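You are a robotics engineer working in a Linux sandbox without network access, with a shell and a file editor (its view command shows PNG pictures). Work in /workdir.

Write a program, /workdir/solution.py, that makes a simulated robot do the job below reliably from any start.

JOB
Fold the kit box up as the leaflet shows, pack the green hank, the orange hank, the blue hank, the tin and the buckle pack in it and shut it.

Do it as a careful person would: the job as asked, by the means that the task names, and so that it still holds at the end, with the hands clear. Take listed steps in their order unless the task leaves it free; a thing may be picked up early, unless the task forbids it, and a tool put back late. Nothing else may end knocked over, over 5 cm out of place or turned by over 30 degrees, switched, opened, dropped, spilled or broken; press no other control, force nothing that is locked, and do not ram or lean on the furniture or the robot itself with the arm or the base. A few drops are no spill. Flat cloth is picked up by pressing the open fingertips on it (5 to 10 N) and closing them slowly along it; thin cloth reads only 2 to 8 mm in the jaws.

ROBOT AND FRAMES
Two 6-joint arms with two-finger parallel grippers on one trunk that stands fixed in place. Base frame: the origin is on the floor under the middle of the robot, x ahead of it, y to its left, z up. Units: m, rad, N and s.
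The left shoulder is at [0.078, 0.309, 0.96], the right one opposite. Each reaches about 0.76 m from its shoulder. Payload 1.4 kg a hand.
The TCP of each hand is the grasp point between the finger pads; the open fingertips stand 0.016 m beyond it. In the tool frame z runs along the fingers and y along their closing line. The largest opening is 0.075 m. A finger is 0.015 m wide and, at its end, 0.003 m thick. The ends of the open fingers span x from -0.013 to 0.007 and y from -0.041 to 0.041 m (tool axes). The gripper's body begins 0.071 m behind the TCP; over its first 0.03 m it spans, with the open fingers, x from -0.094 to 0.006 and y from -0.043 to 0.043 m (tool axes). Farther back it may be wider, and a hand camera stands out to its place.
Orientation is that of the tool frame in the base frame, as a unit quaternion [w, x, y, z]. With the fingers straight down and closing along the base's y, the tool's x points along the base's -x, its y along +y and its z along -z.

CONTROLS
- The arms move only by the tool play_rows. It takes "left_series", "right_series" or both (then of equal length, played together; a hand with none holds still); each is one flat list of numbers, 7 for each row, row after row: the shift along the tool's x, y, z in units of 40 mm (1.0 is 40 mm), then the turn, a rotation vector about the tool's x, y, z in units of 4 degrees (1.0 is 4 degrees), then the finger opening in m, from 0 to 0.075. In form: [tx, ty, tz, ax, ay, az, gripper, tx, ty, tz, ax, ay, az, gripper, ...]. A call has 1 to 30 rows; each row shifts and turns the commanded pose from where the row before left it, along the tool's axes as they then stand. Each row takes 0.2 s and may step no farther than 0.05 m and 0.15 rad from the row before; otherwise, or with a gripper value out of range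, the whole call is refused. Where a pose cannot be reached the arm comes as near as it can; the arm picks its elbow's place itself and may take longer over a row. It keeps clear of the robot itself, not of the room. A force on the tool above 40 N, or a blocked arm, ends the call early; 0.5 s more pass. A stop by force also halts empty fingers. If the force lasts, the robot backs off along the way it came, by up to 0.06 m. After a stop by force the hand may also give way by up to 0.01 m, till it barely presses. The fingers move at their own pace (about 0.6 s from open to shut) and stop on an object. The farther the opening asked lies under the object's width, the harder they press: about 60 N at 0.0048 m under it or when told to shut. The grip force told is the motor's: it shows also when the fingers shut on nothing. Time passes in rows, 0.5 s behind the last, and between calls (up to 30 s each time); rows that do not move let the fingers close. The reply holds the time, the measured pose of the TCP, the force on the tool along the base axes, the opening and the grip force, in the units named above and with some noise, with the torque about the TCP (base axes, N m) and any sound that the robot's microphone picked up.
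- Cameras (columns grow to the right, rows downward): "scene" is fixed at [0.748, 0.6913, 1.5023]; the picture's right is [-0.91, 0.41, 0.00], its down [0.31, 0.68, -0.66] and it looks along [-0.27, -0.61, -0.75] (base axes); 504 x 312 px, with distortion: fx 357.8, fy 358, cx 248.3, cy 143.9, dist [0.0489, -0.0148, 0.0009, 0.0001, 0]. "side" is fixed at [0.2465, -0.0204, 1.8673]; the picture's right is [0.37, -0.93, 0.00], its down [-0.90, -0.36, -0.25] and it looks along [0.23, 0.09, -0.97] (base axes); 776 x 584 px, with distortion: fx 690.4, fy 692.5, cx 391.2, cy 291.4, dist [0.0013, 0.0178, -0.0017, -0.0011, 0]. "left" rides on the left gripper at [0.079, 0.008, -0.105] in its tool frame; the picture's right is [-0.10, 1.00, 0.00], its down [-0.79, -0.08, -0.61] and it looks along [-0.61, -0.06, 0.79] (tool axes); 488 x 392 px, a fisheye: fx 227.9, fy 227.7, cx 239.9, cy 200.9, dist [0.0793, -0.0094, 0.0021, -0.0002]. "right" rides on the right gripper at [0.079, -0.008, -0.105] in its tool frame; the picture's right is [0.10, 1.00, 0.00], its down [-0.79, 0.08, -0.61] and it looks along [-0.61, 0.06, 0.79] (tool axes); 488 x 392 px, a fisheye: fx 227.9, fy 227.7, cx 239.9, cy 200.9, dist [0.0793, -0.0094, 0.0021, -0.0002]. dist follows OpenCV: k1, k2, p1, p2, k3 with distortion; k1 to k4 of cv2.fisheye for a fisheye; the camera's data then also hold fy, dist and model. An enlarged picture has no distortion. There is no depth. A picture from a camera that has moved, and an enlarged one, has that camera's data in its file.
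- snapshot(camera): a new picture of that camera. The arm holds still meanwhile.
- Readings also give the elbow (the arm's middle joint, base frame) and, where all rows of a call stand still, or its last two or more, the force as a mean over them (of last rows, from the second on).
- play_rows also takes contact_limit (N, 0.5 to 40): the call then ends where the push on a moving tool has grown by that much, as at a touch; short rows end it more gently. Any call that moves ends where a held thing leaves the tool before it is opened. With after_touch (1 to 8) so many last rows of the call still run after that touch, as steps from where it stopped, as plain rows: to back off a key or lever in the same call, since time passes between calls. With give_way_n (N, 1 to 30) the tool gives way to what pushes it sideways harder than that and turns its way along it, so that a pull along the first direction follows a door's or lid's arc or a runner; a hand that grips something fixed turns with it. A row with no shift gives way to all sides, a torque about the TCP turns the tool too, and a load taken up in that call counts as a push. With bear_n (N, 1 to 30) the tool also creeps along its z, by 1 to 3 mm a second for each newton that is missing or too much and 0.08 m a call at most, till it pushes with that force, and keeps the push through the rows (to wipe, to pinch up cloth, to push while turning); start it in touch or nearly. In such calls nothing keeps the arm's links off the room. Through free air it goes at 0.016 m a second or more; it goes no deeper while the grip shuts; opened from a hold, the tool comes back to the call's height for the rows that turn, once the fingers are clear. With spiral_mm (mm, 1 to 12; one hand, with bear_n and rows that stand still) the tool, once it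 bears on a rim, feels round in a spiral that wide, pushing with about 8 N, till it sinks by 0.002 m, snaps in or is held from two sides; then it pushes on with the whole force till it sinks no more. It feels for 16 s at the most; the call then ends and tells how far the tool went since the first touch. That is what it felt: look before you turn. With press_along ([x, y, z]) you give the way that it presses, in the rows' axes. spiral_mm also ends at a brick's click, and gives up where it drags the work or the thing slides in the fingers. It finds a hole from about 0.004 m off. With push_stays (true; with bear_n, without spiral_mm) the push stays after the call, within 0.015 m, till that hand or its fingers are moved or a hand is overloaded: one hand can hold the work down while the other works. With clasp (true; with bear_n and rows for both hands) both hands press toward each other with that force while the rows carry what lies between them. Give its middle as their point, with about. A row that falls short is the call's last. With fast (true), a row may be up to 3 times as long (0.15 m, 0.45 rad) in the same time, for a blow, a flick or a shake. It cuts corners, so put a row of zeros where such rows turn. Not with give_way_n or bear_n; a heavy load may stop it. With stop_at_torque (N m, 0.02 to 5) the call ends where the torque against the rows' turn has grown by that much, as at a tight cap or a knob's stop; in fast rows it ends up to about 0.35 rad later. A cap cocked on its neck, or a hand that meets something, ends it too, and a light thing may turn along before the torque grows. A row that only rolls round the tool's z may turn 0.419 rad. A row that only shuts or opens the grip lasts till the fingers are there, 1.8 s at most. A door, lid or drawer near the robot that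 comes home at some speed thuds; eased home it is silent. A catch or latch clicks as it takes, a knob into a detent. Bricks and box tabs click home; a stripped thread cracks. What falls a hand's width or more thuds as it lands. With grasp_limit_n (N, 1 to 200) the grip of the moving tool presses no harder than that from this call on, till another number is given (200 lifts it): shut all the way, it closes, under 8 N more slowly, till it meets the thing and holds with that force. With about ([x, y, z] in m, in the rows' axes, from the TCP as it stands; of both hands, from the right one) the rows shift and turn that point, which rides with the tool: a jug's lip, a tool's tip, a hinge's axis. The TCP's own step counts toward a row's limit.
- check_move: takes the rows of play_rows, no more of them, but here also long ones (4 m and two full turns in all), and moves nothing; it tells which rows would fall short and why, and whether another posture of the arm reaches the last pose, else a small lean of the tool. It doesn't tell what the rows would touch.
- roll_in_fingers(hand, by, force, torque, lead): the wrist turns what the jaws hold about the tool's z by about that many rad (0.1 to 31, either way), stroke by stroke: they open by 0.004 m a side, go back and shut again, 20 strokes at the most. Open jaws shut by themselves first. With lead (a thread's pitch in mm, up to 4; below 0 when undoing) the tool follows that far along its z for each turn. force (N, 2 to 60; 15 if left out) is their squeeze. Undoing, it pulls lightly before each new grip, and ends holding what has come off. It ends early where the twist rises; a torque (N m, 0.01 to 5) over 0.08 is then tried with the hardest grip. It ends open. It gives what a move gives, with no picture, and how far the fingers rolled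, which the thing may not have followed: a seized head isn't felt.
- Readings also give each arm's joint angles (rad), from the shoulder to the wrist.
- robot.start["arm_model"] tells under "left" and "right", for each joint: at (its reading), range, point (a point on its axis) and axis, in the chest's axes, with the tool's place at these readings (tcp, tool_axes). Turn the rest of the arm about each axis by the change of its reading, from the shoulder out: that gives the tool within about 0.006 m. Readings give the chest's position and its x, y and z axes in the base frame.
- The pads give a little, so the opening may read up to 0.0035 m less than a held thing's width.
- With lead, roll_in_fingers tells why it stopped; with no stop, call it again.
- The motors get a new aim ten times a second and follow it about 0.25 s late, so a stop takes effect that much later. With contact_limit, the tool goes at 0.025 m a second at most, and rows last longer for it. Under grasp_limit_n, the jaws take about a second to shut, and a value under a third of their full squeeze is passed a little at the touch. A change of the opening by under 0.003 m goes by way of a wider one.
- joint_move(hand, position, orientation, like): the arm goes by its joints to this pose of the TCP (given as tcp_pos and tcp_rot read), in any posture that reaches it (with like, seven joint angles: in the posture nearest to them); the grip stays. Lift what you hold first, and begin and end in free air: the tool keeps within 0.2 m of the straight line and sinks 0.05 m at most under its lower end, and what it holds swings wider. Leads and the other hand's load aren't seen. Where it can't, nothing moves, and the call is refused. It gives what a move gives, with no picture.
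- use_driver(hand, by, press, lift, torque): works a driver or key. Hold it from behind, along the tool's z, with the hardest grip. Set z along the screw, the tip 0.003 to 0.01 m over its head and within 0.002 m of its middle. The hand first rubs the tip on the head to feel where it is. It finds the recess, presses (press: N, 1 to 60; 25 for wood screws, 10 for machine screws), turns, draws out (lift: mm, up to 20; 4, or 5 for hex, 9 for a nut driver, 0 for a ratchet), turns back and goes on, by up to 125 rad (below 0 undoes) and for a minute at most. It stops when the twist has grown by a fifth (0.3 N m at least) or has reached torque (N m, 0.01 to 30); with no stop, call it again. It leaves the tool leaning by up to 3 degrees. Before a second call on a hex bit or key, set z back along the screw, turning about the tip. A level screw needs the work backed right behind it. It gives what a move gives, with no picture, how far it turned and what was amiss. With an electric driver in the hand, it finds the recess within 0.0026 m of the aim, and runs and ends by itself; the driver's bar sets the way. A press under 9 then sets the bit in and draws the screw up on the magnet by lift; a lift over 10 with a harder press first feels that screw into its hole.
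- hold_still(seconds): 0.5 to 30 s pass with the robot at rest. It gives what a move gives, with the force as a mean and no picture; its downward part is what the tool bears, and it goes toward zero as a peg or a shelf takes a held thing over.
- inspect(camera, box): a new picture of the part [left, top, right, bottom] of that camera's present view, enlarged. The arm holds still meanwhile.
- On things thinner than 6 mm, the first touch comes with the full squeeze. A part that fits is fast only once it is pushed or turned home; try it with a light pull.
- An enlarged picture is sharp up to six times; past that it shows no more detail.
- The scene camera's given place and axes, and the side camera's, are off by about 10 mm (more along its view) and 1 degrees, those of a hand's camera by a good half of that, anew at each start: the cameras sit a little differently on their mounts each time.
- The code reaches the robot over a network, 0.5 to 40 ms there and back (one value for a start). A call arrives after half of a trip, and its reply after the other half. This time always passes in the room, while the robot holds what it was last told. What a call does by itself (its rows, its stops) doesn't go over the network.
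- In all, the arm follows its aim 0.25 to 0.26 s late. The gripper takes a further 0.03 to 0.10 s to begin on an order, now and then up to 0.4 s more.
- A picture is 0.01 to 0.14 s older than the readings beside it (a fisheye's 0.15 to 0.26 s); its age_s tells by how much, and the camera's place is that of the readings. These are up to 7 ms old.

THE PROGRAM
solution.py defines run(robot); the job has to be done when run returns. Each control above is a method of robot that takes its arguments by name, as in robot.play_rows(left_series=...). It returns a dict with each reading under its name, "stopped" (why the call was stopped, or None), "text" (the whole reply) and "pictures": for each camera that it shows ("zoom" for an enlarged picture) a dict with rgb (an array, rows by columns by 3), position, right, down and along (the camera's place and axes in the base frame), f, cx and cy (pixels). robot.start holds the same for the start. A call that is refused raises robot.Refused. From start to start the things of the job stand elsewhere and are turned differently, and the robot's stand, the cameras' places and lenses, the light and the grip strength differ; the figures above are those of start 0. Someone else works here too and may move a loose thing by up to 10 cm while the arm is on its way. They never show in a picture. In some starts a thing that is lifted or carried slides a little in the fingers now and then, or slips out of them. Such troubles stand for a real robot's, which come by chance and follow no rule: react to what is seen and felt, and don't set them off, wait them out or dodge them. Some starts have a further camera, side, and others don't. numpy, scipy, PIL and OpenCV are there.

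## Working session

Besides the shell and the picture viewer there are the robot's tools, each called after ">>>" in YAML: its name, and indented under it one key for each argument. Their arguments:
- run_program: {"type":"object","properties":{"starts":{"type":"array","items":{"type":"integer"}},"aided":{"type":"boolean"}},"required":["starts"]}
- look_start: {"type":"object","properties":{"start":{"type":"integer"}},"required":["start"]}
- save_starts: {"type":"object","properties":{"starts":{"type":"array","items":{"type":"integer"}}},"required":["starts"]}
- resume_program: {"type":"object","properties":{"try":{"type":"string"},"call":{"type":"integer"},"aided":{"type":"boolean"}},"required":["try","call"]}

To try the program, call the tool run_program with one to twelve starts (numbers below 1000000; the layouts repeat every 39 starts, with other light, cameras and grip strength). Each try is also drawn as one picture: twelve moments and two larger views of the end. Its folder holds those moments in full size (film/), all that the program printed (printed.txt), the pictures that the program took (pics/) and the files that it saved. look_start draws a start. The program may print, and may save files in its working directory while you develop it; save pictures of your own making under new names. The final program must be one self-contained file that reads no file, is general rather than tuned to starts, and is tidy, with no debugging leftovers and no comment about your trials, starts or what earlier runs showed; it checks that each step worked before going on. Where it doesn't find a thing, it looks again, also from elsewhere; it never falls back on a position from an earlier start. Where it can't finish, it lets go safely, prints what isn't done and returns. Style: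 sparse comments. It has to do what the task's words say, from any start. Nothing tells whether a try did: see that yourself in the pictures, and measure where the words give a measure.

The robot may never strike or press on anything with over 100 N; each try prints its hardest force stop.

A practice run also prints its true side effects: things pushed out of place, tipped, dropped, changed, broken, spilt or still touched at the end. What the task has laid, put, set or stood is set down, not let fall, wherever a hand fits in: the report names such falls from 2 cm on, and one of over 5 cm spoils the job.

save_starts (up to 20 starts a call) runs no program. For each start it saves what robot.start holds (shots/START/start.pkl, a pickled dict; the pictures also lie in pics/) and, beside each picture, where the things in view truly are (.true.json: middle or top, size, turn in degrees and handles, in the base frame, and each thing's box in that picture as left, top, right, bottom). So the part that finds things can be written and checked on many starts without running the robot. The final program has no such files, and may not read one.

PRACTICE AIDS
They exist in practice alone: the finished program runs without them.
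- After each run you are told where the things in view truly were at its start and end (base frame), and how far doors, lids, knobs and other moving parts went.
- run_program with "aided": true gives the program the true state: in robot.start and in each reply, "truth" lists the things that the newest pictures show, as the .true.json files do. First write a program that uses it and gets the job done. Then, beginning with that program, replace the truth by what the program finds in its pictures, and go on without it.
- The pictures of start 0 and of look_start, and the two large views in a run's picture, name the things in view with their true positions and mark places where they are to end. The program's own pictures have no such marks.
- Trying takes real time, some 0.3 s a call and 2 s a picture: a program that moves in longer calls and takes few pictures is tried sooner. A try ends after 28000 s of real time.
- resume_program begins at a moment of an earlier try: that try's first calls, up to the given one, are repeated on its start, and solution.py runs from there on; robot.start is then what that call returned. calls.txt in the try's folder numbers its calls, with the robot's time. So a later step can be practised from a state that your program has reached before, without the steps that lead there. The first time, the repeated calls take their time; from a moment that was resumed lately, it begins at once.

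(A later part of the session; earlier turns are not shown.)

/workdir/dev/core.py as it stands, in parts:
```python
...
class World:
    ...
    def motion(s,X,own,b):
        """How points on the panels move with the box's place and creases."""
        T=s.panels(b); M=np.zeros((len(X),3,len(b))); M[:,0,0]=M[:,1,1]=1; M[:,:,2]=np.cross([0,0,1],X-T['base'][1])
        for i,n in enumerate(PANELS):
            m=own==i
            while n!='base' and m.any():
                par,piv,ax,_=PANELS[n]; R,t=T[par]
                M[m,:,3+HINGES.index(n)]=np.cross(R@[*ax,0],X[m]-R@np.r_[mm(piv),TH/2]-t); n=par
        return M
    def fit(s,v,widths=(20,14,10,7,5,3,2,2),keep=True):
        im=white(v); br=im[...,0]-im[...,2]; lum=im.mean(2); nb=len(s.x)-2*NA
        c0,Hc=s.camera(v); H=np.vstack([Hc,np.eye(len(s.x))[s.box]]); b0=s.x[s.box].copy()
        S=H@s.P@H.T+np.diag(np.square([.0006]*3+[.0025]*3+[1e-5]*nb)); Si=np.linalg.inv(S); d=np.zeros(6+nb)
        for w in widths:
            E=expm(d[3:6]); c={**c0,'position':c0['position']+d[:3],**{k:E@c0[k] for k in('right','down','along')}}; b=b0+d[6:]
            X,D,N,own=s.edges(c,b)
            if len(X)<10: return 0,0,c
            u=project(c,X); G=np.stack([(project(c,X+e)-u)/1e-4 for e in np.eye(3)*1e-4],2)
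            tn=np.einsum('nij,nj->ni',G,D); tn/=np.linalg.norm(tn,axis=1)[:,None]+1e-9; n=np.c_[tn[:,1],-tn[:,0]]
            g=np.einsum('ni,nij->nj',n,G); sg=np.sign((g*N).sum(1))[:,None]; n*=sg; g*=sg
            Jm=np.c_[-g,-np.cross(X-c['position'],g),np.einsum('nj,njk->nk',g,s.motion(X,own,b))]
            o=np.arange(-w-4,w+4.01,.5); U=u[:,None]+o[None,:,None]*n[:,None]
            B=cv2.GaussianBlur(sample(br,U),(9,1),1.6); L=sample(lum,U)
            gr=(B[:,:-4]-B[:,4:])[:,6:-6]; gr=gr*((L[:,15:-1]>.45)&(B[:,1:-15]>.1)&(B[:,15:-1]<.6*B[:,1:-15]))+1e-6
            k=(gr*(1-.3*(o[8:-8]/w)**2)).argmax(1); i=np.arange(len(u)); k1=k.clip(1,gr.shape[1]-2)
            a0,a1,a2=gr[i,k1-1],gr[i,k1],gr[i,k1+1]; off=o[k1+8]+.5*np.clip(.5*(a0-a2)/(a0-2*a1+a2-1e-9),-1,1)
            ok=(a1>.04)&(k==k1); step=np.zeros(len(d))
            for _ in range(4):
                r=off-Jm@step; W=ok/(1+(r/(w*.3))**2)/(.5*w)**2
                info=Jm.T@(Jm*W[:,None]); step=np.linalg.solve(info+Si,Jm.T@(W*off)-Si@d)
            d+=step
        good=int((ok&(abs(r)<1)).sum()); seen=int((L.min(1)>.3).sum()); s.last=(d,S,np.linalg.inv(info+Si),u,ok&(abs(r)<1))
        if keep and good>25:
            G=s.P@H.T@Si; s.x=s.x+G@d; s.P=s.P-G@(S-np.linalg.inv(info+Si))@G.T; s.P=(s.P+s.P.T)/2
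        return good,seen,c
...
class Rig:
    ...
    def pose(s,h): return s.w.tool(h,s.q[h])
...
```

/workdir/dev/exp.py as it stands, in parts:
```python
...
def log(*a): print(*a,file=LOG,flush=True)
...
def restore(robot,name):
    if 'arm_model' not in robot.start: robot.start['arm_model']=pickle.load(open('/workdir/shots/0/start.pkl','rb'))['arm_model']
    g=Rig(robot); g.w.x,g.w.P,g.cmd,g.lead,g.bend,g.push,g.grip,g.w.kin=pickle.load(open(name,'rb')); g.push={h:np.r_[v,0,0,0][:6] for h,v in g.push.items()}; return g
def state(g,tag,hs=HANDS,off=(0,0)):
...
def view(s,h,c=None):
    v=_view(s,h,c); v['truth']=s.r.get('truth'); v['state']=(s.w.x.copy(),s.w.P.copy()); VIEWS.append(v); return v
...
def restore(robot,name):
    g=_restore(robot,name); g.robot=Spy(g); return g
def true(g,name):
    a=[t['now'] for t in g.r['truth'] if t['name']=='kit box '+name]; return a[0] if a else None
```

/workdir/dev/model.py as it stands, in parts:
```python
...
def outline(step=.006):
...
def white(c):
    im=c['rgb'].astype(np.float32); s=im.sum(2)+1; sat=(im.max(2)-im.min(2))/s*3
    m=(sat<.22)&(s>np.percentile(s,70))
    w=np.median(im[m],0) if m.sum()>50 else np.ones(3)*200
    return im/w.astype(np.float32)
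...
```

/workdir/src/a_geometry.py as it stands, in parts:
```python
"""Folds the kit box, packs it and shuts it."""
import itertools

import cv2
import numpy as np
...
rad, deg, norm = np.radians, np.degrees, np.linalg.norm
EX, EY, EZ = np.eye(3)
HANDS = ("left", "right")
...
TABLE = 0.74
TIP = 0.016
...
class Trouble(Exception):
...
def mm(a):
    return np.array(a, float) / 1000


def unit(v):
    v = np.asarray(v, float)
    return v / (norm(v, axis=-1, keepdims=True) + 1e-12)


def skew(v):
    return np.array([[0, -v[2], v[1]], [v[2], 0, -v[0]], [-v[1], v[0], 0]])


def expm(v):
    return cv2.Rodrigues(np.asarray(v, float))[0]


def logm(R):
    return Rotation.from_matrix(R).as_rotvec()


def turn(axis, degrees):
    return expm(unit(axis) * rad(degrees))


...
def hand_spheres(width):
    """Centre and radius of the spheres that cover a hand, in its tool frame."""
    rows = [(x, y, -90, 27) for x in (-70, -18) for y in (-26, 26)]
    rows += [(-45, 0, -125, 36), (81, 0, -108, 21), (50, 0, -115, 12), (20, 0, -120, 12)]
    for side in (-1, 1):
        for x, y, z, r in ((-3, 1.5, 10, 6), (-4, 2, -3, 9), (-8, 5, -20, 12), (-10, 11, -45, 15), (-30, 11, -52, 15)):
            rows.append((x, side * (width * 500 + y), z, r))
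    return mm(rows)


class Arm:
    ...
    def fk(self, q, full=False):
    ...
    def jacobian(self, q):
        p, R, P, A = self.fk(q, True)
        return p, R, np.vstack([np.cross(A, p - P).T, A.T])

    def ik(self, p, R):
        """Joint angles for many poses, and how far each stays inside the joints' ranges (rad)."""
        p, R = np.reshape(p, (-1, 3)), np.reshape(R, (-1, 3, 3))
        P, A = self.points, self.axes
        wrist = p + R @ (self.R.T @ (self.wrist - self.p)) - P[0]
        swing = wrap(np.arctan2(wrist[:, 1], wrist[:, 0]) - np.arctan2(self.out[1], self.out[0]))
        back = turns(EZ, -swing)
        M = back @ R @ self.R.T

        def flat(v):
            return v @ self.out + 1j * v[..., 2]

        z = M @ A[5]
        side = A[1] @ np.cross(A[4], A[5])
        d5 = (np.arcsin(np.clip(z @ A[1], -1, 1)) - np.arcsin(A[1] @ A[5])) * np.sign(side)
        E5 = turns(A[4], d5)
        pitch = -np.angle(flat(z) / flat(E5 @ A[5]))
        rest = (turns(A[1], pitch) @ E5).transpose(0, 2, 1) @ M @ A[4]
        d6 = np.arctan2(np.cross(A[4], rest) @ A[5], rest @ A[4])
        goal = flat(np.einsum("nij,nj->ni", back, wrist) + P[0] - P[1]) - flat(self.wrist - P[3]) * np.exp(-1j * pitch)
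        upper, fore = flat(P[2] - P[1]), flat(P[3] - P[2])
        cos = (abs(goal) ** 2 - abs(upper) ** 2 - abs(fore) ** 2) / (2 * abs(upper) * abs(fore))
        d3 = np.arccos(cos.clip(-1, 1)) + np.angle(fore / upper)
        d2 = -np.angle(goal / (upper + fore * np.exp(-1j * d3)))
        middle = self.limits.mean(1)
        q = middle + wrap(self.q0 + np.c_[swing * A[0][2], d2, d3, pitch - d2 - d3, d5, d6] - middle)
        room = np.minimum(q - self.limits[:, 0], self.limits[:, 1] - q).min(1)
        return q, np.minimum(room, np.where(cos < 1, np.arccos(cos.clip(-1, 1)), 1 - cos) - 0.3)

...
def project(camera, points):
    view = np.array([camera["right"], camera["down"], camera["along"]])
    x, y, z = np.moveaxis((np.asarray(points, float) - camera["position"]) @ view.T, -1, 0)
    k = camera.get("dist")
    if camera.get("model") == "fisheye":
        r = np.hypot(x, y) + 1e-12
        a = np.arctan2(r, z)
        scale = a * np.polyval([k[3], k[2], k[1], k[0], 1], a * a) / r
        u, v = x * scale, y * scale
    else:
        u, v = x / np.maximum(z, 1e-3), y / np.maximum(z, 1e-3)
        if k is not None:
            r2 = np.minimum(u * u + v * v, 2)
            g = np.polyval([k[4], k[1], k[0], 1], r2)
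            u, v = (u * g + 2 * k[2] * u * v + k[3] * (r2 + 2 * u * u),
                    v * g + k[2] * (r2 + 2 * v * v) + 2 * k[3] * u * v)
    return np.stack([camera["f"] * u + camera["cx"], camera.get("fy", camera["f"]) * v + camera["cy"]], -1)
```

View /workdir/pics/leaf0.png

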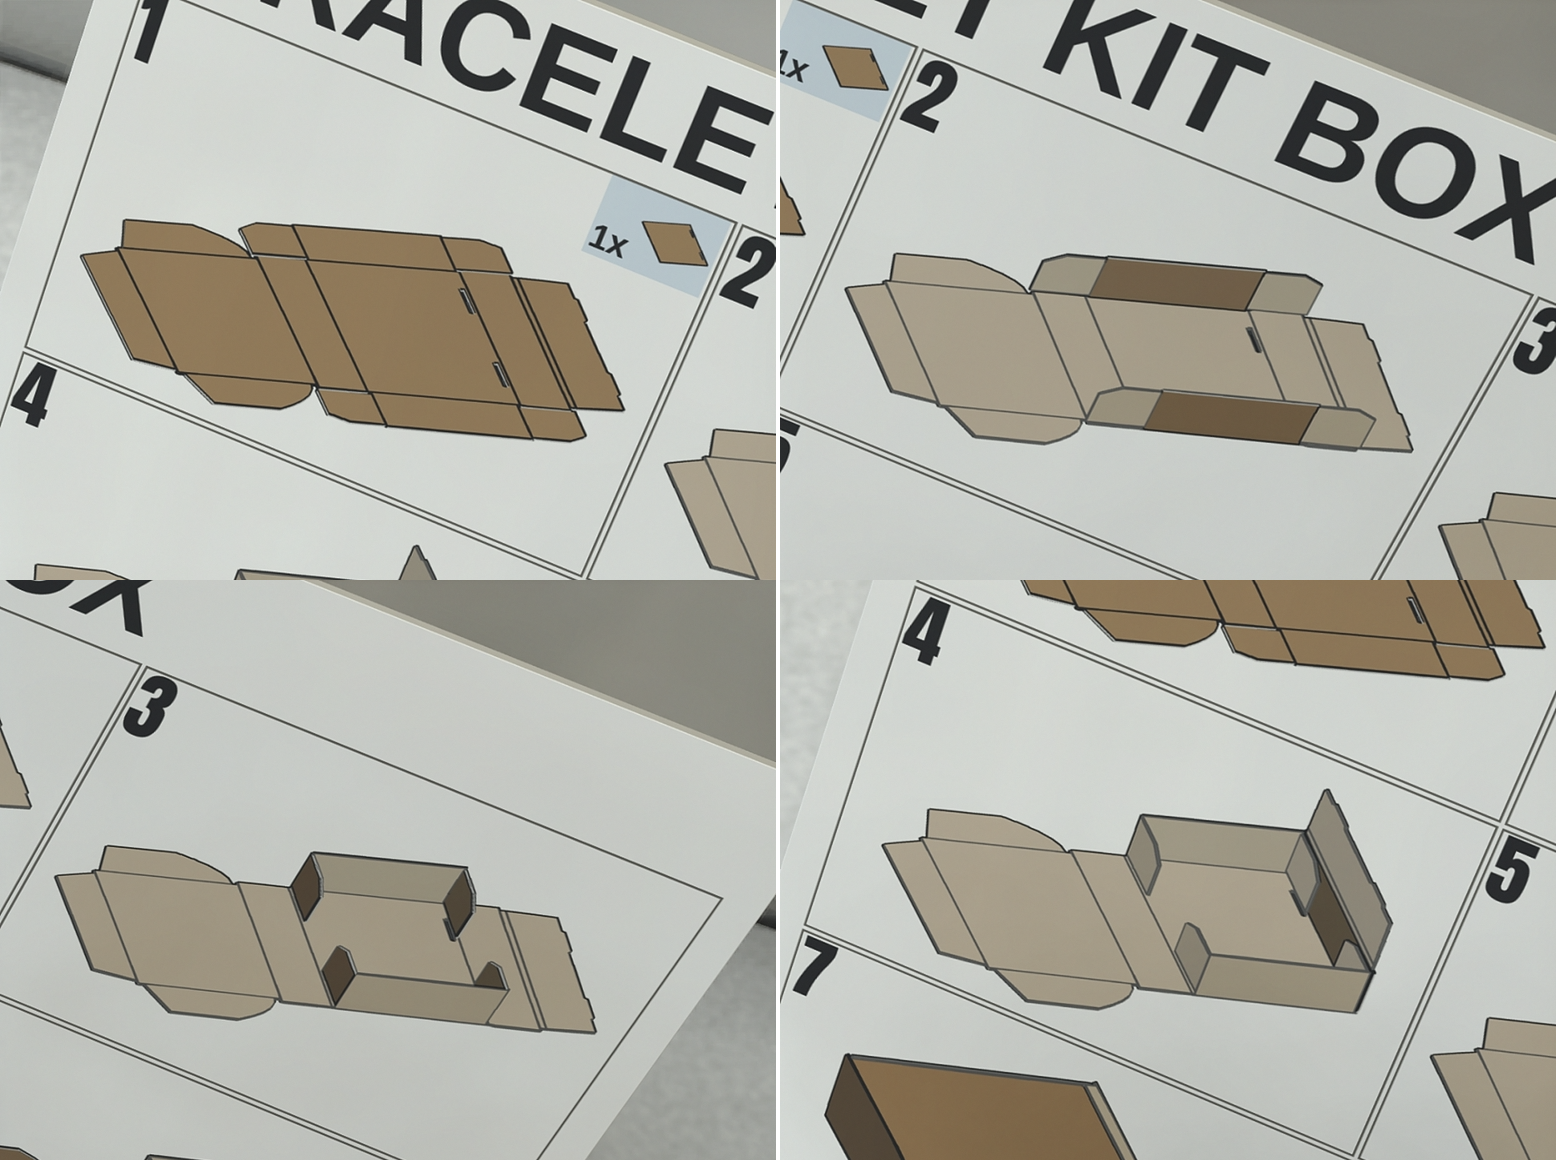

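View /workdir/pics/sides0.png

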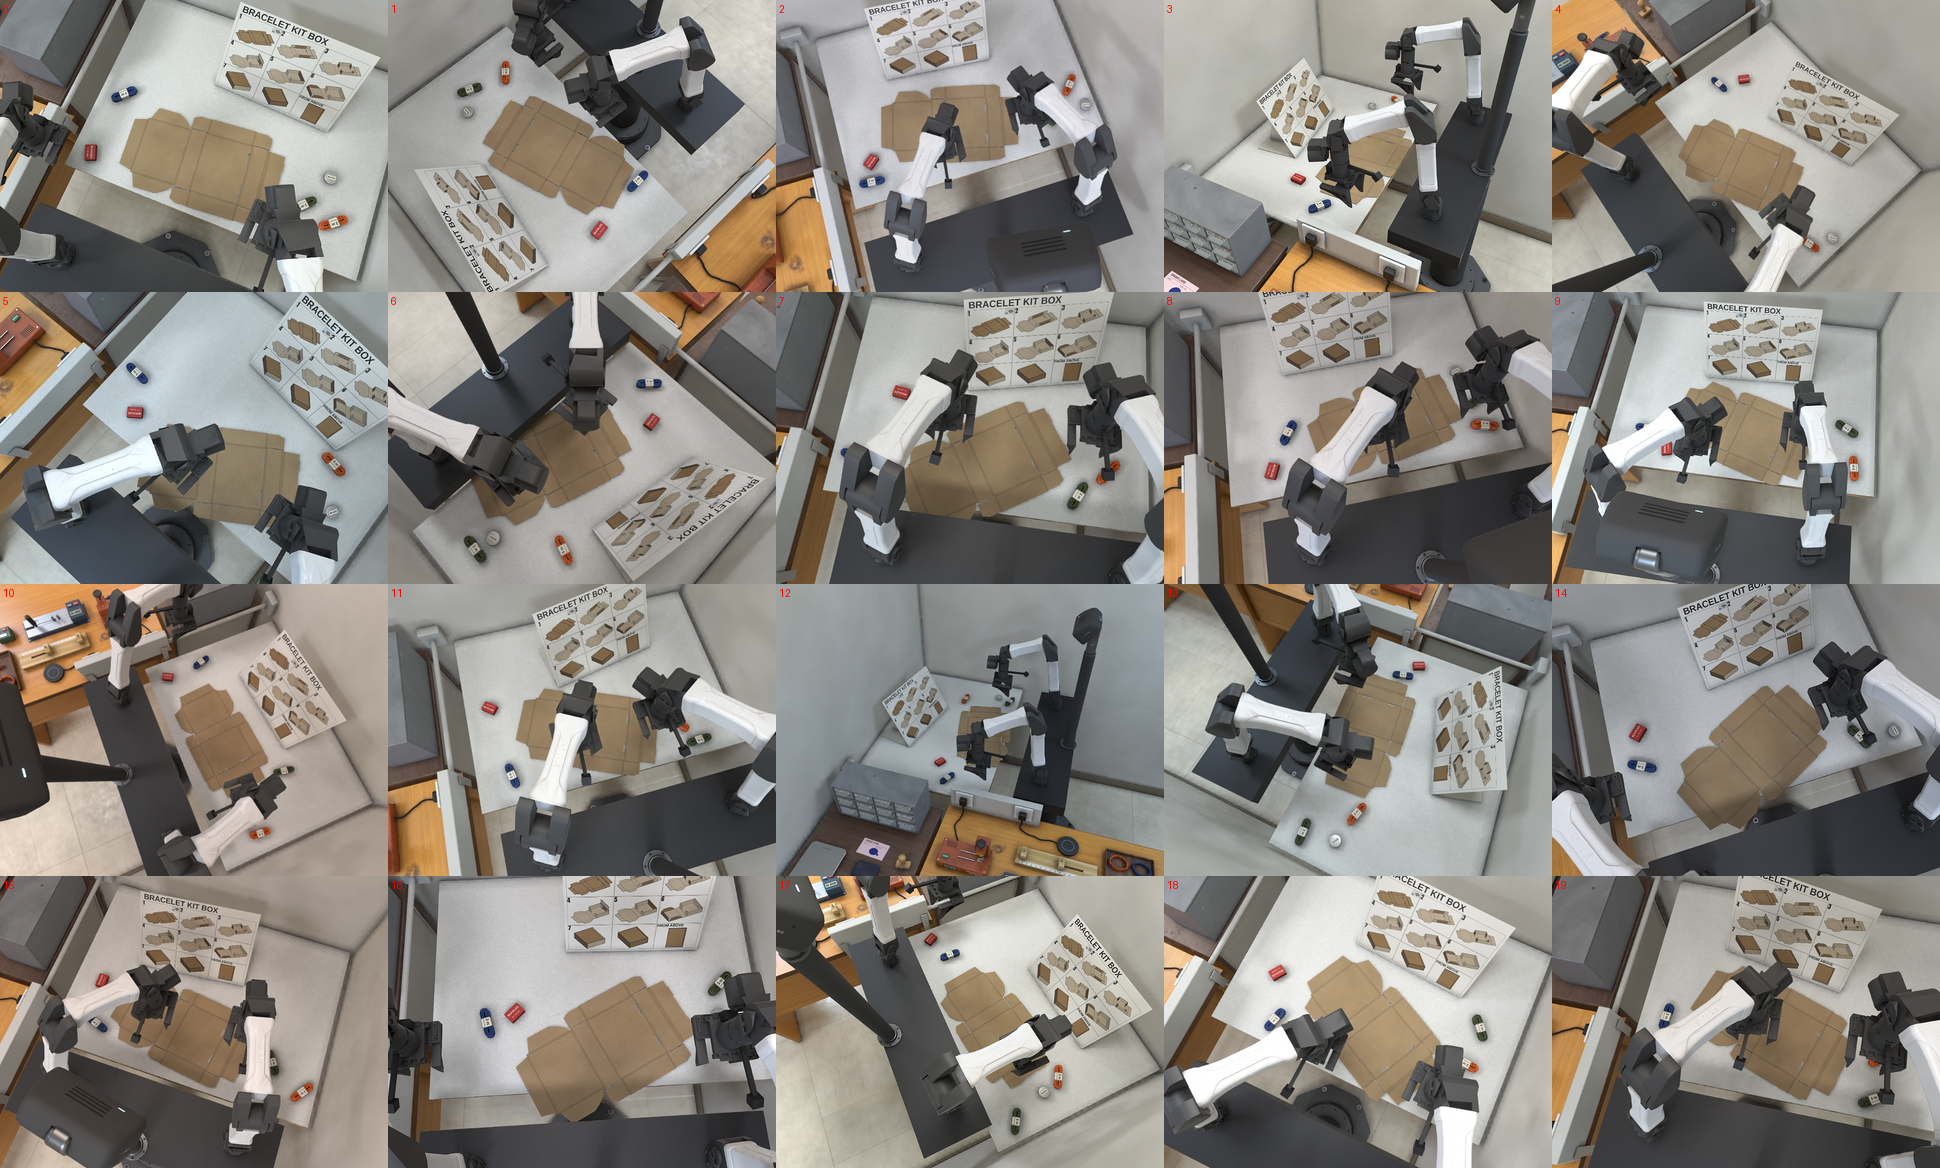

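```bash
cd /workdir && python3 -c "
import json
d=json.load(open('shots/0/pics/000_side.true.json'))
for t in d['things']: print(t)
" | cut -c1-420; cat runs/021_start0/log.txt | cut -c1-220
```

```text
{'name': 'kit box', 'centre': [0.477, -0.028, 0.741], 'size': [0.203, 0.163, 0.003], 'yaw': 5.0, 'tilt': 0, 'foot_top_z': [0.74, 0.743], 'box': [379, 266, 507, 410]}
{'name': 'green hank', 'centre': [0.458, -0.31, 0.75], 'size': [0.093, 0.028, 0.02], 'yaw': 135.0, 'tilt': 0, 'foot_top_z': [0.74, 0.76], 'box': [593, 393, 633, 422]}
{'name': 'kit box inside', 'top': [0.477, -0.026, 0.743], 'size': [0.176, 0.126], 'yaw': 5.0}
{'name': 'orange hank', 'centre': [0.44, -0.417, 0.75], 'size': [0.093, 0.028, 0.02], 'yaw': 129.0, 'tilt': 0, 'foot_top_z': [0.74, 0.76], 'box': [637, 430, 696, 461]}
{'name': 'blue hank', 'centre': [0.595, 0.379, 0.75], 'size': [0.093, 0.028, 0.02], 'yaw': 136.0, 'tilt': 0, 'foot_top_z': [0.74, 0.76], 'box': [222, 172, 275, 205]}
{'name': 'tin', 'centre': [0.575, -0.369, 0.749], 'size': [0.041, 0.041, 0.018], 'yaw': -84.0, 'tilt': 0, 'foot_top_z': [0.74, 0.758], 'box': [646, 342, 675, 368]}
{'name': 'buckle pack', 'centre': [0.365, 0.397, 0.749], 'size': [0.052, 0.036, 0.018], 'yaw': -157.0, 'tilt': 0, 'foot_top_z': [0.74, 0.758], 'box': [169, 289, 195, 321]}
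{'name': 'cord end fuser plug', 'centre': [0.38, 0.553, 0.83], 'size': [0.036, 0.04, 0.043], 'yaw': 180.0, 'tilt': 90, 'foot_top_z': [0.81, 0.85]}
{'name': 'charging pad plug', 'centre': [0.1, 0.553, 0.83], 'size': [0.036, 0.04, 0.043], 'yaw': 180.0, 'tilt': 90, 'foot_top_z': [0.81, 0.85]}
{'name': 'kit box left front ear', 'centre': [0.359, -0.146, 0.741], 'handles': [[0.371, -0.168, 0.741]], 'moves': 'turns', 'axis': [-1.0, -0.09, 0.0], 'pivot': [0.356, -0.117, 0.741], 'now': -0.0, 'shut_open': [90.0, 0.0], 'box': [466, 412, 501, 447]}
{'name': 'cord end fuser cord', 'centre': [0.379, 0.641, 0.76], 'corners': [[0.381, 0.563, 0.779], [0.381, 0.563, 0.786], [0.36, 0.74, 0.77], [0.36, 0.74, 0.77]], 'top_z': 0.8}
{'name': 'kit box lid flap', 'centre': [0.451, 0.281, 0.741], 'handles': [[0.449, 0.295, 0.741]], 'moves': 'turns', 'axis': [1.0, 0.09, 0.0], 'pivot': [0.452, 0.258, 0.741], 'now': 0.0, 'shut_open': [90.0, 0.0], 'box': [239, 238, 296, 340]}
{'name': 'kit box left side', 'centre': [0.349, -0.039, 0.741], 'moves': 'turns', 'axis': [-0.09, 1.0, 0.0], 'pivot': [0.376, -0.037, 0.741], 'now': 0.0, 'shut_open': [90.0, 0.0], 'box': [371, 382, 475, 442]}
{'name': 'kit box left lid wing', 'centre': [0.342, 0.176, 0.741], 'handles': [[0.324, 0.187, 0.741]], 'moves': 'turns', 'axis': [-0.09, 1.0, 0.0], 'pivot': [0.362, 0.174, 0.741], 'now': 0.0, 'shut_open': [90.0, 0.0], 'box': [264, 344, 345, 386]}
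{'name': 'kit box wall top', 'centre': [0.489, -0.166, 0.741], 'moves': 'turns', 'axis': [-1.0, -0.09, 0.0], 'pivot': [0.489, -0.162, 0.741], 'now': -0.0, 'shut_open': [90.0, 0.0], 'box': [514, 303, 541, 398]}
{'name': 'kit box front wall', 'centre': [0.486, -0.136, 0.741], 'moves': 'turns', 'axis': [-1.0, -0.09, 0.0], 'pivot': [0.484, -0.109, 0.741], 'now': -0.0, 'shut_open': [90.0, 0.0], 'box': [476, 293, 538, 419]}
press R tip -94.7 -33.3 0.7 | aim-tip 6.7 3.3 2.3 | F -0.3 -0.6 27.0 | w 72.2 g 0.0  {} [([0.477, -0.028], 5.0)]
close R tip -90.6 -33.8 2.1 | aim-tip 2.6 3.8 0.9 | F -2.3 -0.7 25.9 | w 63.1 g 15.2  {} [([0.477, -0.028], 5.0)]
t1 R tip -90.7 -33.7 0.9 | aim-tip 2.7 3.7 2.1 | F -4.0 -1.3 27.0 | w 63.0 g 14.9  {'left side': 3.1} [([0.477, -0.028], 5.0)]
t3 R tip -90.0 -33.3 1.5 | aim-tip 2.0 3.3 1.5 | F -5.5 -0.7 26.5 | w 62.8 g 13.7  {'left side': 5.2} [([0.477, -0.028], 5.0)]
t5 R tip -89.5 -33.0 2.2 | aim-tip 1.5 3.0 0.8 | F -5.2 -0.3 27.6 | w 62.9 g 13.3  {'left side': 8.1} [([0.477, -0.028], 5.0)]
t7 R tip -89.4 -32.7 1.7 | aim-tip 1.4 2.7 1.3 | F -5.0 -1.2 28.6 | w 62.6 g 12.6  {'left side': 10.7} [([0.477, -0.028], 5.0)]
t9 R tip -88.9 -32.4 2.2 | aim-tip 0.9 2.4 0.8 | F -5.4 -1.0 27.0 | w 62.7 g 11.5  {'left side': 12.8} [([0.477, -0.028], 5.0)]
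t11 R tip -88.9 -32.0 2.2 | aim-tip 0.9 2.0 0.8 | F -4.8 -1.2 28.0 | w 62.2 g 10.9  {'left side': 15.4} [([0.477, -0.028], 5.0)]
t14 R tip -88.3 -31.8 2.5 | aim-tip 0.3 1.8 0.5 | F -6.0 -2.1 28.4 | w 62.3 g 15.1  {'left side': 18.8} [([0.477, -0.028], 5.0)]
t17 R tip -87.7 -31.6 2.5 | aim-tip -0.3 1.6 0.5 | F -5.0 -1.2 27.5 | w 61.4 g 13.3  {'left side': 22.5} [([0.477, -0.028], 5.0)]
t20 R tip -87.1 -31.4 2.2 | aim-tip -0.9 1.4 0.8 | F -2.8 0.7 28.4 | w 61.4 g 11.1  {'left side': 25.8} [([0.477, -0.028], 5.0)]
off R tip -122.9 -30.9 64.2 | aim-tip -0.4 0.9 -1.4 | F -0.7 -0.4 -3.2 | w 75.2 g 0.0  {'left side': 6.2} [([0.477, -0.028], 5.0)]
```

```bash
cd /workdir && python3 - <<'E'
import re
s=open('src/a_geometry.py').read()
s=s.replace('import itertools\n','import itertools\nfrom collections import namedtuple\n')
s=s.replace('''    rows = [(x, y, -90, 27) for x in (-70, -18) for y in (-26, 26)]
    rows += [(-45, 0, -125, 36), (81, 0, -108, 21), (50, 0, -115, 12), (20, 0, -120, 12)]
    for side in (-1, 1):
        for x, y, z, r in ((-3, 1.5, 10, 6), (-4, 2, -3, 9), (-8, 5, -20, 12), (-10, 11, -45, 15), (-30, 11, -52, 15)):
            rows.append((x, side * (width * 500 + y), z, r))
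    return mm(rows)''','''    rows = [(x, y, -90, 27) for x in (-70, -18) for y in (-29, 29)]
    rows += [(-45, 0, -125, 36), (81, 0, -108, 26), (50, 0, -115, 14), (20, 0, -120, 12)]
    for x, y, z, r in ((-38, 12, -56, 17), (-10, 11, -45, 15), (-8, 5, -20, 12), (-4, 2, -3, 9), (-3, 1.5, 10, 6)):
        rows += [(x, side * (width * 500 + y), z, r) for side in (-1, 1)]
    return mm(rows)''')
open('src/a_geometry.py','w').write(s)
E
cat > src/b_box.py <<'E'


# The blank, in its own frame: the origin under the middle of the base, y toward the lid.
CARD = 0.003
Panel = namedtuple("Panel", "parent pivot axis outline")


def cut_panels():
    def panel(parent, pivot, axis, outline):
        return Panel(parent, np.r_[mm(pivot), CARD / 2], np.r_[axis, 0.0], mm(outline))

    def mirrored(half):
        return half + [(-x, y) for x, y in half[::-1]]

    tabs = [(39, -193), (41, -196), (71, -196), (73, -193), (96, -193), (98.6, -141.4)]
    panels = {
        "base": panel(None, (0, 0), (0, 0), mirrored([(101.5, -81.5), (101.5, 81.5)])),
        "front wall": panel("base", (0, -81.5), (-1, 0), mirrored([(103, -135.5), (103, -81.5)])),
        "wall top": panel("front wall", (0, -134.5), (-1, 0), mirrored([(98.6, -141.4), (98.8, -134.5)])),
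        "inner wall": panel("wall top", (0, -141.4), (-1, 0), mirrored(tabs)),
        "back wall": panel("base", (0, 81.5), (1, 0), mirrored([(101.5, 81.5), (101.5, 135.5)])),
        "lid": panel("back wall", (0, 134.5), (1, 0), mirrored([(98, 134.5), (98, 289)])),
        "flap": panel("lid", (0, 287.6), (1, 0), mirrored([(92.6, 287.6), (80.6, 333)]))}
    side = np.array([(101.5, -79), (154.5, -79), (154.5, 79), (101.5, 79)])
    ear = np.array([(105, 78.3), (153, 78.3), (153, 118.5), (143, 138.2), (105, 138.2)])
    wing = np.array([(97, 141.3), (106, 143), (115.2, 149), (124.5, 159.5), (133.3, 173.5), (142, 190.8),
                     (142, 263.9), (97, 281)])
    for s, word in ((-1, "left"), (1, "right")):
        panels[f"{word} side"] = panel("base", (s * 101.5, 0), (0, -s), side * [s, 1])
        panels[f"{word} front ear"] = panel(f"{word} side", (0, -78.3), (-1, 0), ear * [s, -1])
        panels[f"{word} back ear"] = panel(f"{word} side", (0, 78.3), (1, 0), ear * [s, 1])
        panels[f"{word} wing"] = panel("lid", (s * 97, 0), (0, -s), wing * [s, 1])
    return panels


def rim(outline, step=0.006):
    """Points along an outline, each with its outward direction."""
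    ends = np.roll(outline, -1, 0)
    sense = np.sign(np.sum(outline[:, 0] * ends[:, 1] - outline[:, 1] * ends[:, 0]))
    rows = []
    for a, b in zip(outline, ends):
        length, d = norm(b - a), unit(b - a)
        if length > 0.008:
            n = max(1, int(length / step))
            along = 0.002 + (np.arange(n) + 0.5) / n * (length - 0.004)
            rows += [(*(a + d * s), sense * d[1], -sense * d[0]) for s in along]
    return np.array(rows)


PANELS = cut_panels()
CREASES = list(PANELS)[1:]
RIMS = {name: rim(p.outline) for name, p in PANELS.items()}
HULLS = {name: cv2.convexHull(p.outline.astype(np.float32))[:, 0].astype(float) for name, p in PANELS.items()}


def fold(angles, R=np.eye(3), t=np.zeros(3)):
    """Each panel's turn and shift for these crease angles (degrees), with the base at R, t."""
    places = {"base": (R, t)}
    for name in CREASES:
        panel = PANELS[name]
        R, t = places[panel.parent]
        E = turn(panel.axis, angles.get(name, 0))
        places[name] = R @ E, t + R @ (panel.pivot - E @ panel.pivot)
    return places


def inside(hull, points):
    d = np.roll(hull, -1, 0) - hull
    return (d[:, 0] * (points[:, None, 1] - hull[:, 1]) >= d[:, 1] * (points[:, None, 0] - hull[:, 0])).all(1)


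def cast(places, eye, points):
    """The nearest panel on each ray from the eye through a point, and its distance as a share of the point's."""
    share, who = np.full(len(points), np.inf), np.full(len(points), -1)
    for i, (name, (R, t)) in enumerate(places.items()):
        e, rays = R.T @ (eye - t), (points - eye) @ R
        for z in (0, CARD):
            s = (z - e[2]) / (rays[:, 2] + 1e-12)
            hit = (s > 0) & (s < share) & inside(HULLS[name], e[:2] + s[:, None] * rays[:, :2])
            share[hit], who[hit] = s[hit], i
    return who, share


def slabs(places):
    """The panels as blocks: axes, middle and half sizes."""
    blocks = []
    for name, (R, t) in places.items():
        low, high = np.r_[PANELS[name].outline.min(0), 0], np.r_[PANELS[name].outline.max(0), CARD]
        blocks.append((R, R @ (low + high) / 2 + t, (high - low) / 2))
    return blocks


def gaps(blocks, centres, radii):
    """For each pose, the least gap between its spheres and the blocks."""
    gap = np.full(len(centres), 1.0)
    for R, middle, half in blocks:
        d = abs((centres - middle) @ R) - half
        gap = np.minimum(gap, (norm(np.maximum(d, 0), axis=-1) + np.minimum(d.max(-1), 0) - radii).min(-1))
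    return gap
E
cat > src/c_world.py <<'E'


ARM_ERRORS = 22
BOX = 2 * ARM_ERRORS
APEXES = np.array([[0.0057, -0.0395, TIP], [0.0057, 0.0395, TIP]])


def placed(view, position, A):
    return {**view, "position": position, "right": A[:, 0], "down": A[:, 1], "along": A[:, 2]}


def sample(image, pixels):
    pixels = pixels.astype(np.float32)
    return cv2.remap(image, pixels[..., 0], pixels[..., 1], cv2.INTER_LINEAR)


def balanced(view):
    """The picture in units of the table's white."""
    image = view["rgb"].astype(np.float32)
    light = image.sum(2) + 1
    pale = (np.ptp(image, axis=2) < 0.073 * light) & (light > np.percentile(light, 70))
    return image / (np.median(image[pale], 0) if pale.sum() > 50 else np.float32(200))


def find_fingertips(view):
    """Where the open fingers end in their own camera's picture, or None."""
    expected = project(placed(view, view["mount"], view["axes"]), APEXES)
    light, found = view["rgb"].astype(np.float32).max(2), []
    for x, y in expected.astype(int):
        patch = cv2.resize(light[y - 30:y + 45, x - 30:x + 31], None, fx=4, fy=4, interpolation=cv2.INTER_CUBIC)
        level = (np.percentile(patch[-60:], 20) + np.percentile(patch[:120], 30)) / 2
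        labels = cv2.connectedComponents((patch < level).astype(np.uint8))[1]
        low = labels[-8:][labels[-8:] > 0]
        if not len(low):
            return None
        rows, columns = np.nonzero(labels == np.bincount(low).argmax())
        top = rows.min()
        if top < 8 or np.ptp(columns[rows < top + 16]) > 48:
            return None
        found.append([(columns[rows < top + 8].mean() + 0.5) / 4 + x - 30.5, top / 4 + y - 30.5])
    split = np.diff(found - expected, axis=0)[0]
    return np.array(found) if abs(split[0]) < 18 and abs(split[1]) < 4.5 else None


class World:
    """A Kalman filter over both arms' errors, the box's place and its crease angles.

    An arm's errors are its joints' offsets and sag, its foot's shift and tilt, and its camera's shift and tilt.
    """

    def __init__(self, arms):
        self.arms = arms
        arm = [0.01, 0.012, 0.012, 0.04, 0.04, 0.04, *rad([0.08, 0.1, 0.4, 0.7]), *[0.0015] * 3, 0.008, 0.014, 0.004,
               0.004, 0.004, 0.006, *[0.011] * 3]
        self.P = np.diag(np.square(arm * 2 + [0.01, 0.01, 0.03] + [1e-3] * len(CREASES)))
        self.x = np.zeros(len(self.P))

    def errors(self, hand):
        return self.x[HANDS.index(hand) * ARM_ERRORS:][:ARM_ERRORS]

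    def weight_moments(self, hand, q):
        p, R, P, A = self.arms[hand].fk(q, True)
        centres = np.array([(P[1] + P[2]) / 2, (P[2] + P[3]) / 2, P[4], P[5], p + R @ [-0.04, 0, -0.09]])
        weights = np.array([13.7, 9.8, 4.4, 3.9, 6.9])
        levers = np.array([weights[j - 1:] @ (centres[j - 1:] - P[j]) for j in (1, 2, 3, 4)])
        return A[1:5, 1] * levers[:, 0] - A[1:5, 0] * levers[:, 1]

    def tool(self, hand, q, slopes=False):
        """The tool's true pose at these joint readings, and how it moves with the arm's errors."""
        arm, e, moments = self.arms[hand], self.errors(hand), self.weight_moments(hand, q)
        p, R, J = arm.jacobian(q + e[:6] + np.r_[0, e[6:10] * moments, 0])
        E, foot = expm(e[13:16]), arm.points[0]
        p, R = foot + E @ (p - foot) + e[10:13], E @ R
        if not slopes:
            return p, R
        stand = np.eye(6)
        stand[:3, 3:] = -skew(p - foot)
        return p, R, np.hstack([J, J[:, 1:5] * moments, stand])

    def readings(self, hand, p, R, q):
        """The joint readings, near q, at which the tool truly has this pose."""
        limits = self.arms[hand].limits
        for _ in range(30):
            a, B, J = self.tool(hand, q, True)
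            miss = np.r_[p - a, 0.2 * logm(R @ B.T)]
            if norm(miss) < 1e-4:
                break
            J = J[:, :6] * np.repeat([1, 0.2], 3)[:, None]
            step = J.T @ np.linalg.solve(J @ J.T + 1e-4 * np.eye(6), miss)
            q = np.clip(q + step * min(1, 0.5 / abs(step).max()), limits[:, 0] + 0.02, limits[:, 1] - 0.02)
        if norm(miss) > 0.008:
            raise Trouble(f"the {hand} hand cannot reach its aim")
        return q

    def camera(self, view):
        """A hand picture's camera at its true place, and how that place moves with the state."""
        e, k = self.errors(view["hand"]), HANDS.index(view["hand"]) * ARM_ERRORS
        p, R, J = self.tool(view["hand"], view["q"], True)
        position = p + R @ (view["mount"] + e[16:19])
        J[:3] -= skew(position - p) @ J[3:]
        H = np.zeros((6, len(self.x)))
        H[:, k:k + 16], H[:3, k + 16:k + 19], H[3:, k + 19:k + 22] = J, R, R
        return placed(view, position, R @ expm(e[19:22]) @ view["axes"]), H

    def frame(self, box=None):
        box = self.x[BOX:] if box is None else box
        return expm(EZ * box[2]), np.array([box[0], box[1], TABLE])

    def angles(self, box=None):
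        return dict(zip(CREASES, deg((self.x[BOX:] if box is None else box)[3:])))

    def places(self, box=None):
        return fold(self.angles(box), *self.frame(box))

    def loosen(self, shift, degrees):
        k = np.arange(BOX, BOX + 3)
        self.P[k, k] += np.square([shift, shift, rad(degrees)])

    def expect(self, crease, degrees, spread):
        i = BOX + 3 + CREASES.index(crease)
        self.P[i], self.P[:, i] = 0, 0
        self.x[i], self.P[i, i] = rad(degrees), rad(spread) ** 2

    def see_fingertips(self, view):
        found = find_fingertips(view)
        if found is None:
            return

        def expected(e):
            return project(placed(view, view["mount"] + e[:3], expm(e[3:]) @ view["axes"]), APEXES).ravel()

        k, before = HANDS.index(view["hand"]) * ARM_ERRORS + 16, self.x.copy()
        for _ in range(3):
            e, H = self.x[k:k + 6], np.zeros((4, len(self.x)))
            H[:, k:k + 6] = np.array([(expected(e + d) - expected(e)) / 1e-5 for d in np.eye(6) * 1e-5]).T
            gain = self.P @ H.T @ np.linalg.inv(H @ self.P @ H.T + np.eye(4) * 0.16)
            self.x = before + gain @ (found.ravel() - expected(e) + H @ (self.x - before))
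        self.P -= gain @ H @ self.P

    def silhouette(self, camera, box):
        """Points on the card's edges that stand against the table: place, direction, outward normal and panel."""
        places, eye, rows = self.places(box), camera["position"], []
        for i, (name, (R, t)) in enumerate(places.items()):
            at, out, e = RIMS[name][:, :2], RIMS[name][:, 2:], R.T @ (eye - t)
            z = np.where((((e[:2] - at) * out).sum(1) > 0) == (e[2] > CARD / 2), 0, CARD)
            rows.append((np.c_[at, z] @ R.T + t, np.c_[-out[:, 1], out[:, 0], 0 * z] @ R.T,
                         np.c_[out, z / CARD - 0.5] @ R.T, np.full(len(z), i)))
        X, D, out, who = map(np.concatenate, zip(*rows))
        N = unit(np.cross(D, X - eye))
        N *= np.sign((N * out).sum(1))[:, None]
        pixels, size = project(camera, X), np.array(camera["rgb"].shape[1::-1])
        keep = ((pixels > 4) & (pixels < size - 5)).all(1) & (unit(X - eye) @ camera["along"] > 0.2)
        for beside in (0.003, 0.022):
            keep[keep] = cast(places, eye, (X + N * norm(X - eye, axis=1)[:, None] * beside)[keep])[0] < 0
        return X[keep], D[keep], N[keep], who[keep]

    def motion(self, X, who, box):
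        """How points on the panels move with the box's place and creases."""
        places, M = self.places(box), np.zeros((len(X), 3, len(box)))
        M[:, 0, 0] = M[:, 1, 1] = 1
        M[:, :, 2] = np.cross(EZ, X - places["base"][1])
        for i, name in enumerate(PANELS):
            own = who == i
            while name != "base" and own.any():
                panel = PANELS[name]
                R, t = places[panel.parent]
                M[own, :, 3 + CREASES.index(name)] = np.cross(R @ panel.axis, X[own] - R @ panel.pivot - t)
                name = panel.parent
        return M

    def fit(self, view, reaches=(20, 14, 10, 7, 5, 3, 2, 2)):
        """Fits the card's silhouette to a hand picture; gives how many edge points matched."""
        image = balanced(view)
        brown, light = image[..., 0] - image[..., 2], image.mean(2)
        first, H = self.camera(view)
        H = np.vstack([H, np.eye(len(self.x))[BOX:]])
        S = H @ self.P @ H.T + np.diag(np.square([0.0006] * 3 + [0.0025] * 3 + [1e-5] * (len(H) - 6)))
        prior, d = np.linalg.inv(S), np.zeros(len(H))
        for reach in reaches:
            A = expm(d[3:6]) @ np.c_[first["right"], first["down"], first["along"]]
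            camera, box = placed(first, first["position"] + d[:3], A), self.x[BOX:] + d[6:]
            X, D, N, who = self.silhouette(camera, box)
            if len(X) < 10:
                return 0
            pixels = project(camera, X)
            G = np.stack([(project(camera, X + e) - pixels) / 1e-4 for e in np.eye(3) * 1e-4], 2)
            normal = unit(np.einsum("nij,nj->ni", G, D))[:, ::-1] * [1, -1]
            normal *= np.sign(np.einsum("ni,nij,nj->n", normal, G, N))[:, None]
            g = np.einsum("ni,nij->nj", normal, G)
            J = np.c_[-g, -np.cross(X - camera["position"], g), np.einsum("nj,njk->nk", g, self.motion(X, who, box))]
            offset, found = find_edges(brown, light, pixels, normal, reach)
            step = np.zeros(len(d))
            for _ in range(4):
                miss = offset - J @ step
                weight = found / (1 + (miss / (0.3 * reach)) ** 2) / (0.5 * reach) ** 2
                information = J.T @ (J * weight[:, None]) + prior
                step = np.linalg.solve(information, J.T @ (weight * offset) - prior @ d)
            d += step
        matched = int((found & (abs(miss) < 1)).sum())
        if matched > 25:
            gain = self.P @ H.T @ prior
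            self.x = self.x + gain @ d
            self.P = self.P - gain @ (S - np.linalg.inv(information)) @ gain.T
            self.P = (self.P + self.P.T) / 2
        return matched


def find_edges(brown, light, pixels, normal, reach):
    """How far along each normal the card gives way to the table, and whether it does."""
    steps = np.arange(-reach - 4, reach + 4.01, 0.5)
    lines = pixels[:, None] + steps[None, :, None] * normal[:, None]
    B, L = cv2.GaussianBlur(sample(brown, lines), (9, 1), 1.6), sample(light, lines)
    before, after = B[:, 1:-15], B[:, 15:-1]
    drop = (B[:, 6:-10] - B[:, 10:-6]) * ((L[:, 15:-1] > 0.45) & (before > 0.1) & (after < 0.6 * before)) + 1e-6
    best = (drop * (1 - 0.3 * (steps[8:-8] / reach) ** 2)).argmax(1)
    k, i = best.clip(1, drop.shape[1] - 2), np.arange(len(best))
    a, b, c = drop[i, k - 1], drop[i, k], drop[i, k + 1]
    return steps[k + 8] + 0.5 * np.clip(0.5 * (a - c) / (a - 2 * b + c - 1e-9), -1, 1), (b > 0.04) & (best == k)
E
cat > solution.py <<'E'
import sys; sys.path.insert(0,'/workdir/dev')
from exp import *
def run(robot):
    g=restore(robot,'/workdir/runs/010_start0/cal.pkl'); h='right'
    r=robot.check_move(right_series=[0,0,-1,0,0,0,.07, 10,0,0,0,0,0,.07, 0,0,1,0,0,0,.07])
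    log({k:v for k,v in r.items() if k!='pictures'})
    r=robot.check_move(right_series=[0,0,-1,0,0,0,.07])
    log({k:v for k,v in r.items() if k!='pictures'})
    r=robot.hold_still(seconds=.5); log({k:v for k,v in r.items() if k!='pictures'})
    log([a for a in dir(robot) if a[0]!='_'])
E
```

```text
(no output)
```

>>> resume_program:
  try: "010_start0"
  call: 9

```text
start 0: the program ran to its end; ended at 11 s after 3 calls; force stops 0; side effects: none; picture: runs/022_start0/film.png
truly, at the start (base frame, m): kit box middle [0.477, -0.028, 0.741], turned 5.0 degrees; green hank middle [0.458, -0.31, 0.75], turned 135.0 degrees; kit box inside top [0.477, -0.026, 0.743], turned 5.0 degrees; orange hank middle [0.44, -0.417, 0.75], turned 129.0 degrees; blue hank middle [0.595, 0.379, 0.75], turned 136.0 degrees; tin middle [0.575, -0.369, 0.749], turned -84.0 degrees; buckle pack middle [0.365, 0.397, 0.749], turned -157.0 degrees; cord end fuser plug middle [0.38, 0.553, 0.83], turned 180.0 degrees; charging pad plug middle [0.1, 0.553, 0.83], turned 180.0 degrees; kit box left front ear middle [0.359, -0.146, 0.741], turned to -0.0 degrees (shut 90.0, open 0.0); cord end fuser cord middle [0.379, 0.641, 0.76]; kit box lid flap middle [0.451, 0.281, 0.741], turned to 0.0 degrees (shut 90.0, open 0.0); kit box left side middle [0.349, -0.039, 0.741], turned to 0.0 degrees (shut 90.0, open 0.0); kit box left lid wing middle [0.342, 0.176, 0.741], turned to 0.0 degrees (shut 90.0, open 0.0); kit box wall top middle [0.489, -0.166, 0.741], turned to -0.0 degrees (shut 90.0, open 0.0); kit box front wall middle [0.486, -0.136, 0.741], turned to -0.0 degrees (shut 90.0, open 0.0)
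truly, at the end (base frame, m): kit box middle [0.477, -0.028, 0.741], turned 5.0 degrees; green hank middle [0.458, -0.31, 0.75], turned 135.0 degrees; kit box inside top [0.477, -0.026, 0.743], turned 5.0 degrees; orange hank middle [0.44, -0.417, 0.75], turned 129.0 degrees; blue hank middle [0.595, 0.379, 0.75], turned 136.0 degrees; tin middle [0.575, -0.369, 0.749], turned -84.0 degrees; buckle pack middle [0.365, 0.397, 0.749], turned -157.0 degrees; kit box lid middle [0.459, 0.182, 0.741], turned to 0.0 degrees (shut 90.0, open 0.0); kit box left front ear middle [0.359, -0.146, 0.741], turned to -0.0 degrees (shut 90.0, open 0.0); kit box front wall middle [0.486, -0.136, 0.741], turned to -0.0 degrees (shut 90.0, open 0.0); kit box left lid wing middle [0.342, 0.176, 0.741], turned to 0.0 degrees (shut 90.0, open 0.0); kit box wall top middle [0.489, -0.166, 0.741], turned to -0.0 degrees (shut 90.0, open 0.0); kit box inner wall middle [0.492, -0.195, 0.741], turned to -0.0 degrees (shut 90.0, open 0.0); kit box lid flap middle [0.451, 0.281, 0.741], turned to 0.0 degrees (shut 90.0, open 0.0); kit box left side middle [0.349, -0.039, 0.741], turned to 0.0 degrees (shut 90.0, open 0.0); kit box back wall middle [0.468, 0.08, 0.741], turned to -0.0 degrees (shut 90.0, open 0.0)
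truly, parts that move: kit box left front ear turns from 90 (shut) to 0 (open) degrees: -0 at the start, -0 to -0 on the way, -0 at the end; kit box lid flap turns from 90 (shut) to 0 (open) degrees: 0 at the start, 0 to 0 on the way, 0 at the end; kit box left side turns from 90 (shut) to 0 (open) degrees: 0 at the start, 0 to 0 on the way, 0 at the end; kit box left lid wing turns from 90 (shut) to 0 (open) degrees: 0 at the start, 0 to 0 on the way, 0 at the end; kit box wall top turns from 90 (shut) to 0 (open) degrees: -0 at the start, -0 to -0 on the way, -0 at the end; kit box front wall turns from 90 (shut) to 0 (open) degrees: -0 at the start, -0 to -0 on the way, -0 at the end; kit box lid turns from 90 (shut) to 0 (open) degrees: 0 at the start, 0 to 0 on the way, 0 at the end; kit box inner wall turns from 90 (shut) to 0 (open) degrees: -0 at the start, -0 to -0 on the way, -0 at the end
```

```bash
cd /workdir && cat runs/$(ls runs | tail -1)/log.txt; cat runs/$(ls runs | tail -1)/calls.txt | cut -c1-200 | tail -5
```

```text
{'stopped': None, 'text': 'every row is in reach', 'every row is in reach': ''}
{'stopped': None, 'text': 'every row is in reach', 'every row is in reach': ''}
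{'stopped': None, 'text': 't: 10.5\nleft_tcp_pos: [0.4151, 0.184, 0.8393]\nleft_tcp_rot: [-0.044, 0.609, 0.776, -0.16]\nleft_contact_force: [-2.5, 0.5, 0.1]\nleft_mean force: [-3.4, 0.27, 0.24]\nleft_torque: [0.03, -0.02, 0.03]\nleft_width: 0.075\nleft_grip_force: 0.0\nleft_joint angles: [0.298, 0.766, 0.0, 1.349, 1.229, 1.304, -1.061]\nleft_elbow: [0.2532, 0.2403, 1.149]\nright_tcp_pos: [0.4132, -0.1368, 0.8394]\nright_tcp_rot: [-0.071, -0.612, 0.77, 0.165]\nright_contact_force: [-5.8, -1.6, -0.4]\nright_mean force: [-6.02, -1.58, -0.16]\nright_torque: [-0.06, -0.06, -0.01]\nright_width: 0.0754\nright_grip_force: 0.1\nright_joint angles: [0.405, 0.881, 0.0, 1.159, 1.335, 1.292, -0.972]\nright_elbow: [0.2674, -0.2121, 1.1297]\nchest position: [-0.0001, 0.0, 0.9601]\nchest axes: [[1.0, 0.0, 0.0], [0.0, 1.0, 0.0], [0.0, 0.0, 1.0]]', 't': 10.5, 'left_tcp_pos': [0.4151, 0.184, 0.8393], 'left_tcp_rot': [-0.044, 0.609, 0.776, -0.16], 'left_contact_force': [-2.5, 0.5, 0.1], 'left_mean force': [-3.4, 0.27, 0.24], 'left_torque': [0.03, -0.02, 0.03], 'left_width': 0.075, 'left_grip_force': 0.0, 'left_joint angles': [0.298, 0.766, 0.0, 1.349, 1.229, 1.304, -1.061], 'left_elbow': [0.2532, 0.2403, 1.149], 'right_tcp_pos': [0.4132, -0.1368, 0.8394], 'right_tcp_rot': [-0.071, -0.612, 0.77, 0.165], 'right_contact_force': [-5.8, -1.6, -0.4], 'right_mean force': [-6.02, -1.58, -0.16], 'right_torque': [-0.06, -0.06, -0.01], 'right_width': 0.0754, 'right_grip_force': 0.1, 'right_joint angles': [0.405, 0.881, 0.0, 1.159, 1.335, 1.292, -0.972], 'right_elbow': [0.2674, -0.2121, 1.1297], 'chest position': [-0.0001, 0.0, 0.9601], 'chest axes': [[1.0, 0.0, 0.0], [0.0, 1.0, 0.0], [0.0, 0.0, 1.0]]}
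['Refused', 'start']
8 9.4 s snapshot
9 9.5 s snapshot
10 9.5 s check_move
11 9.5 s check_move
12 10.5 s hold_still
```

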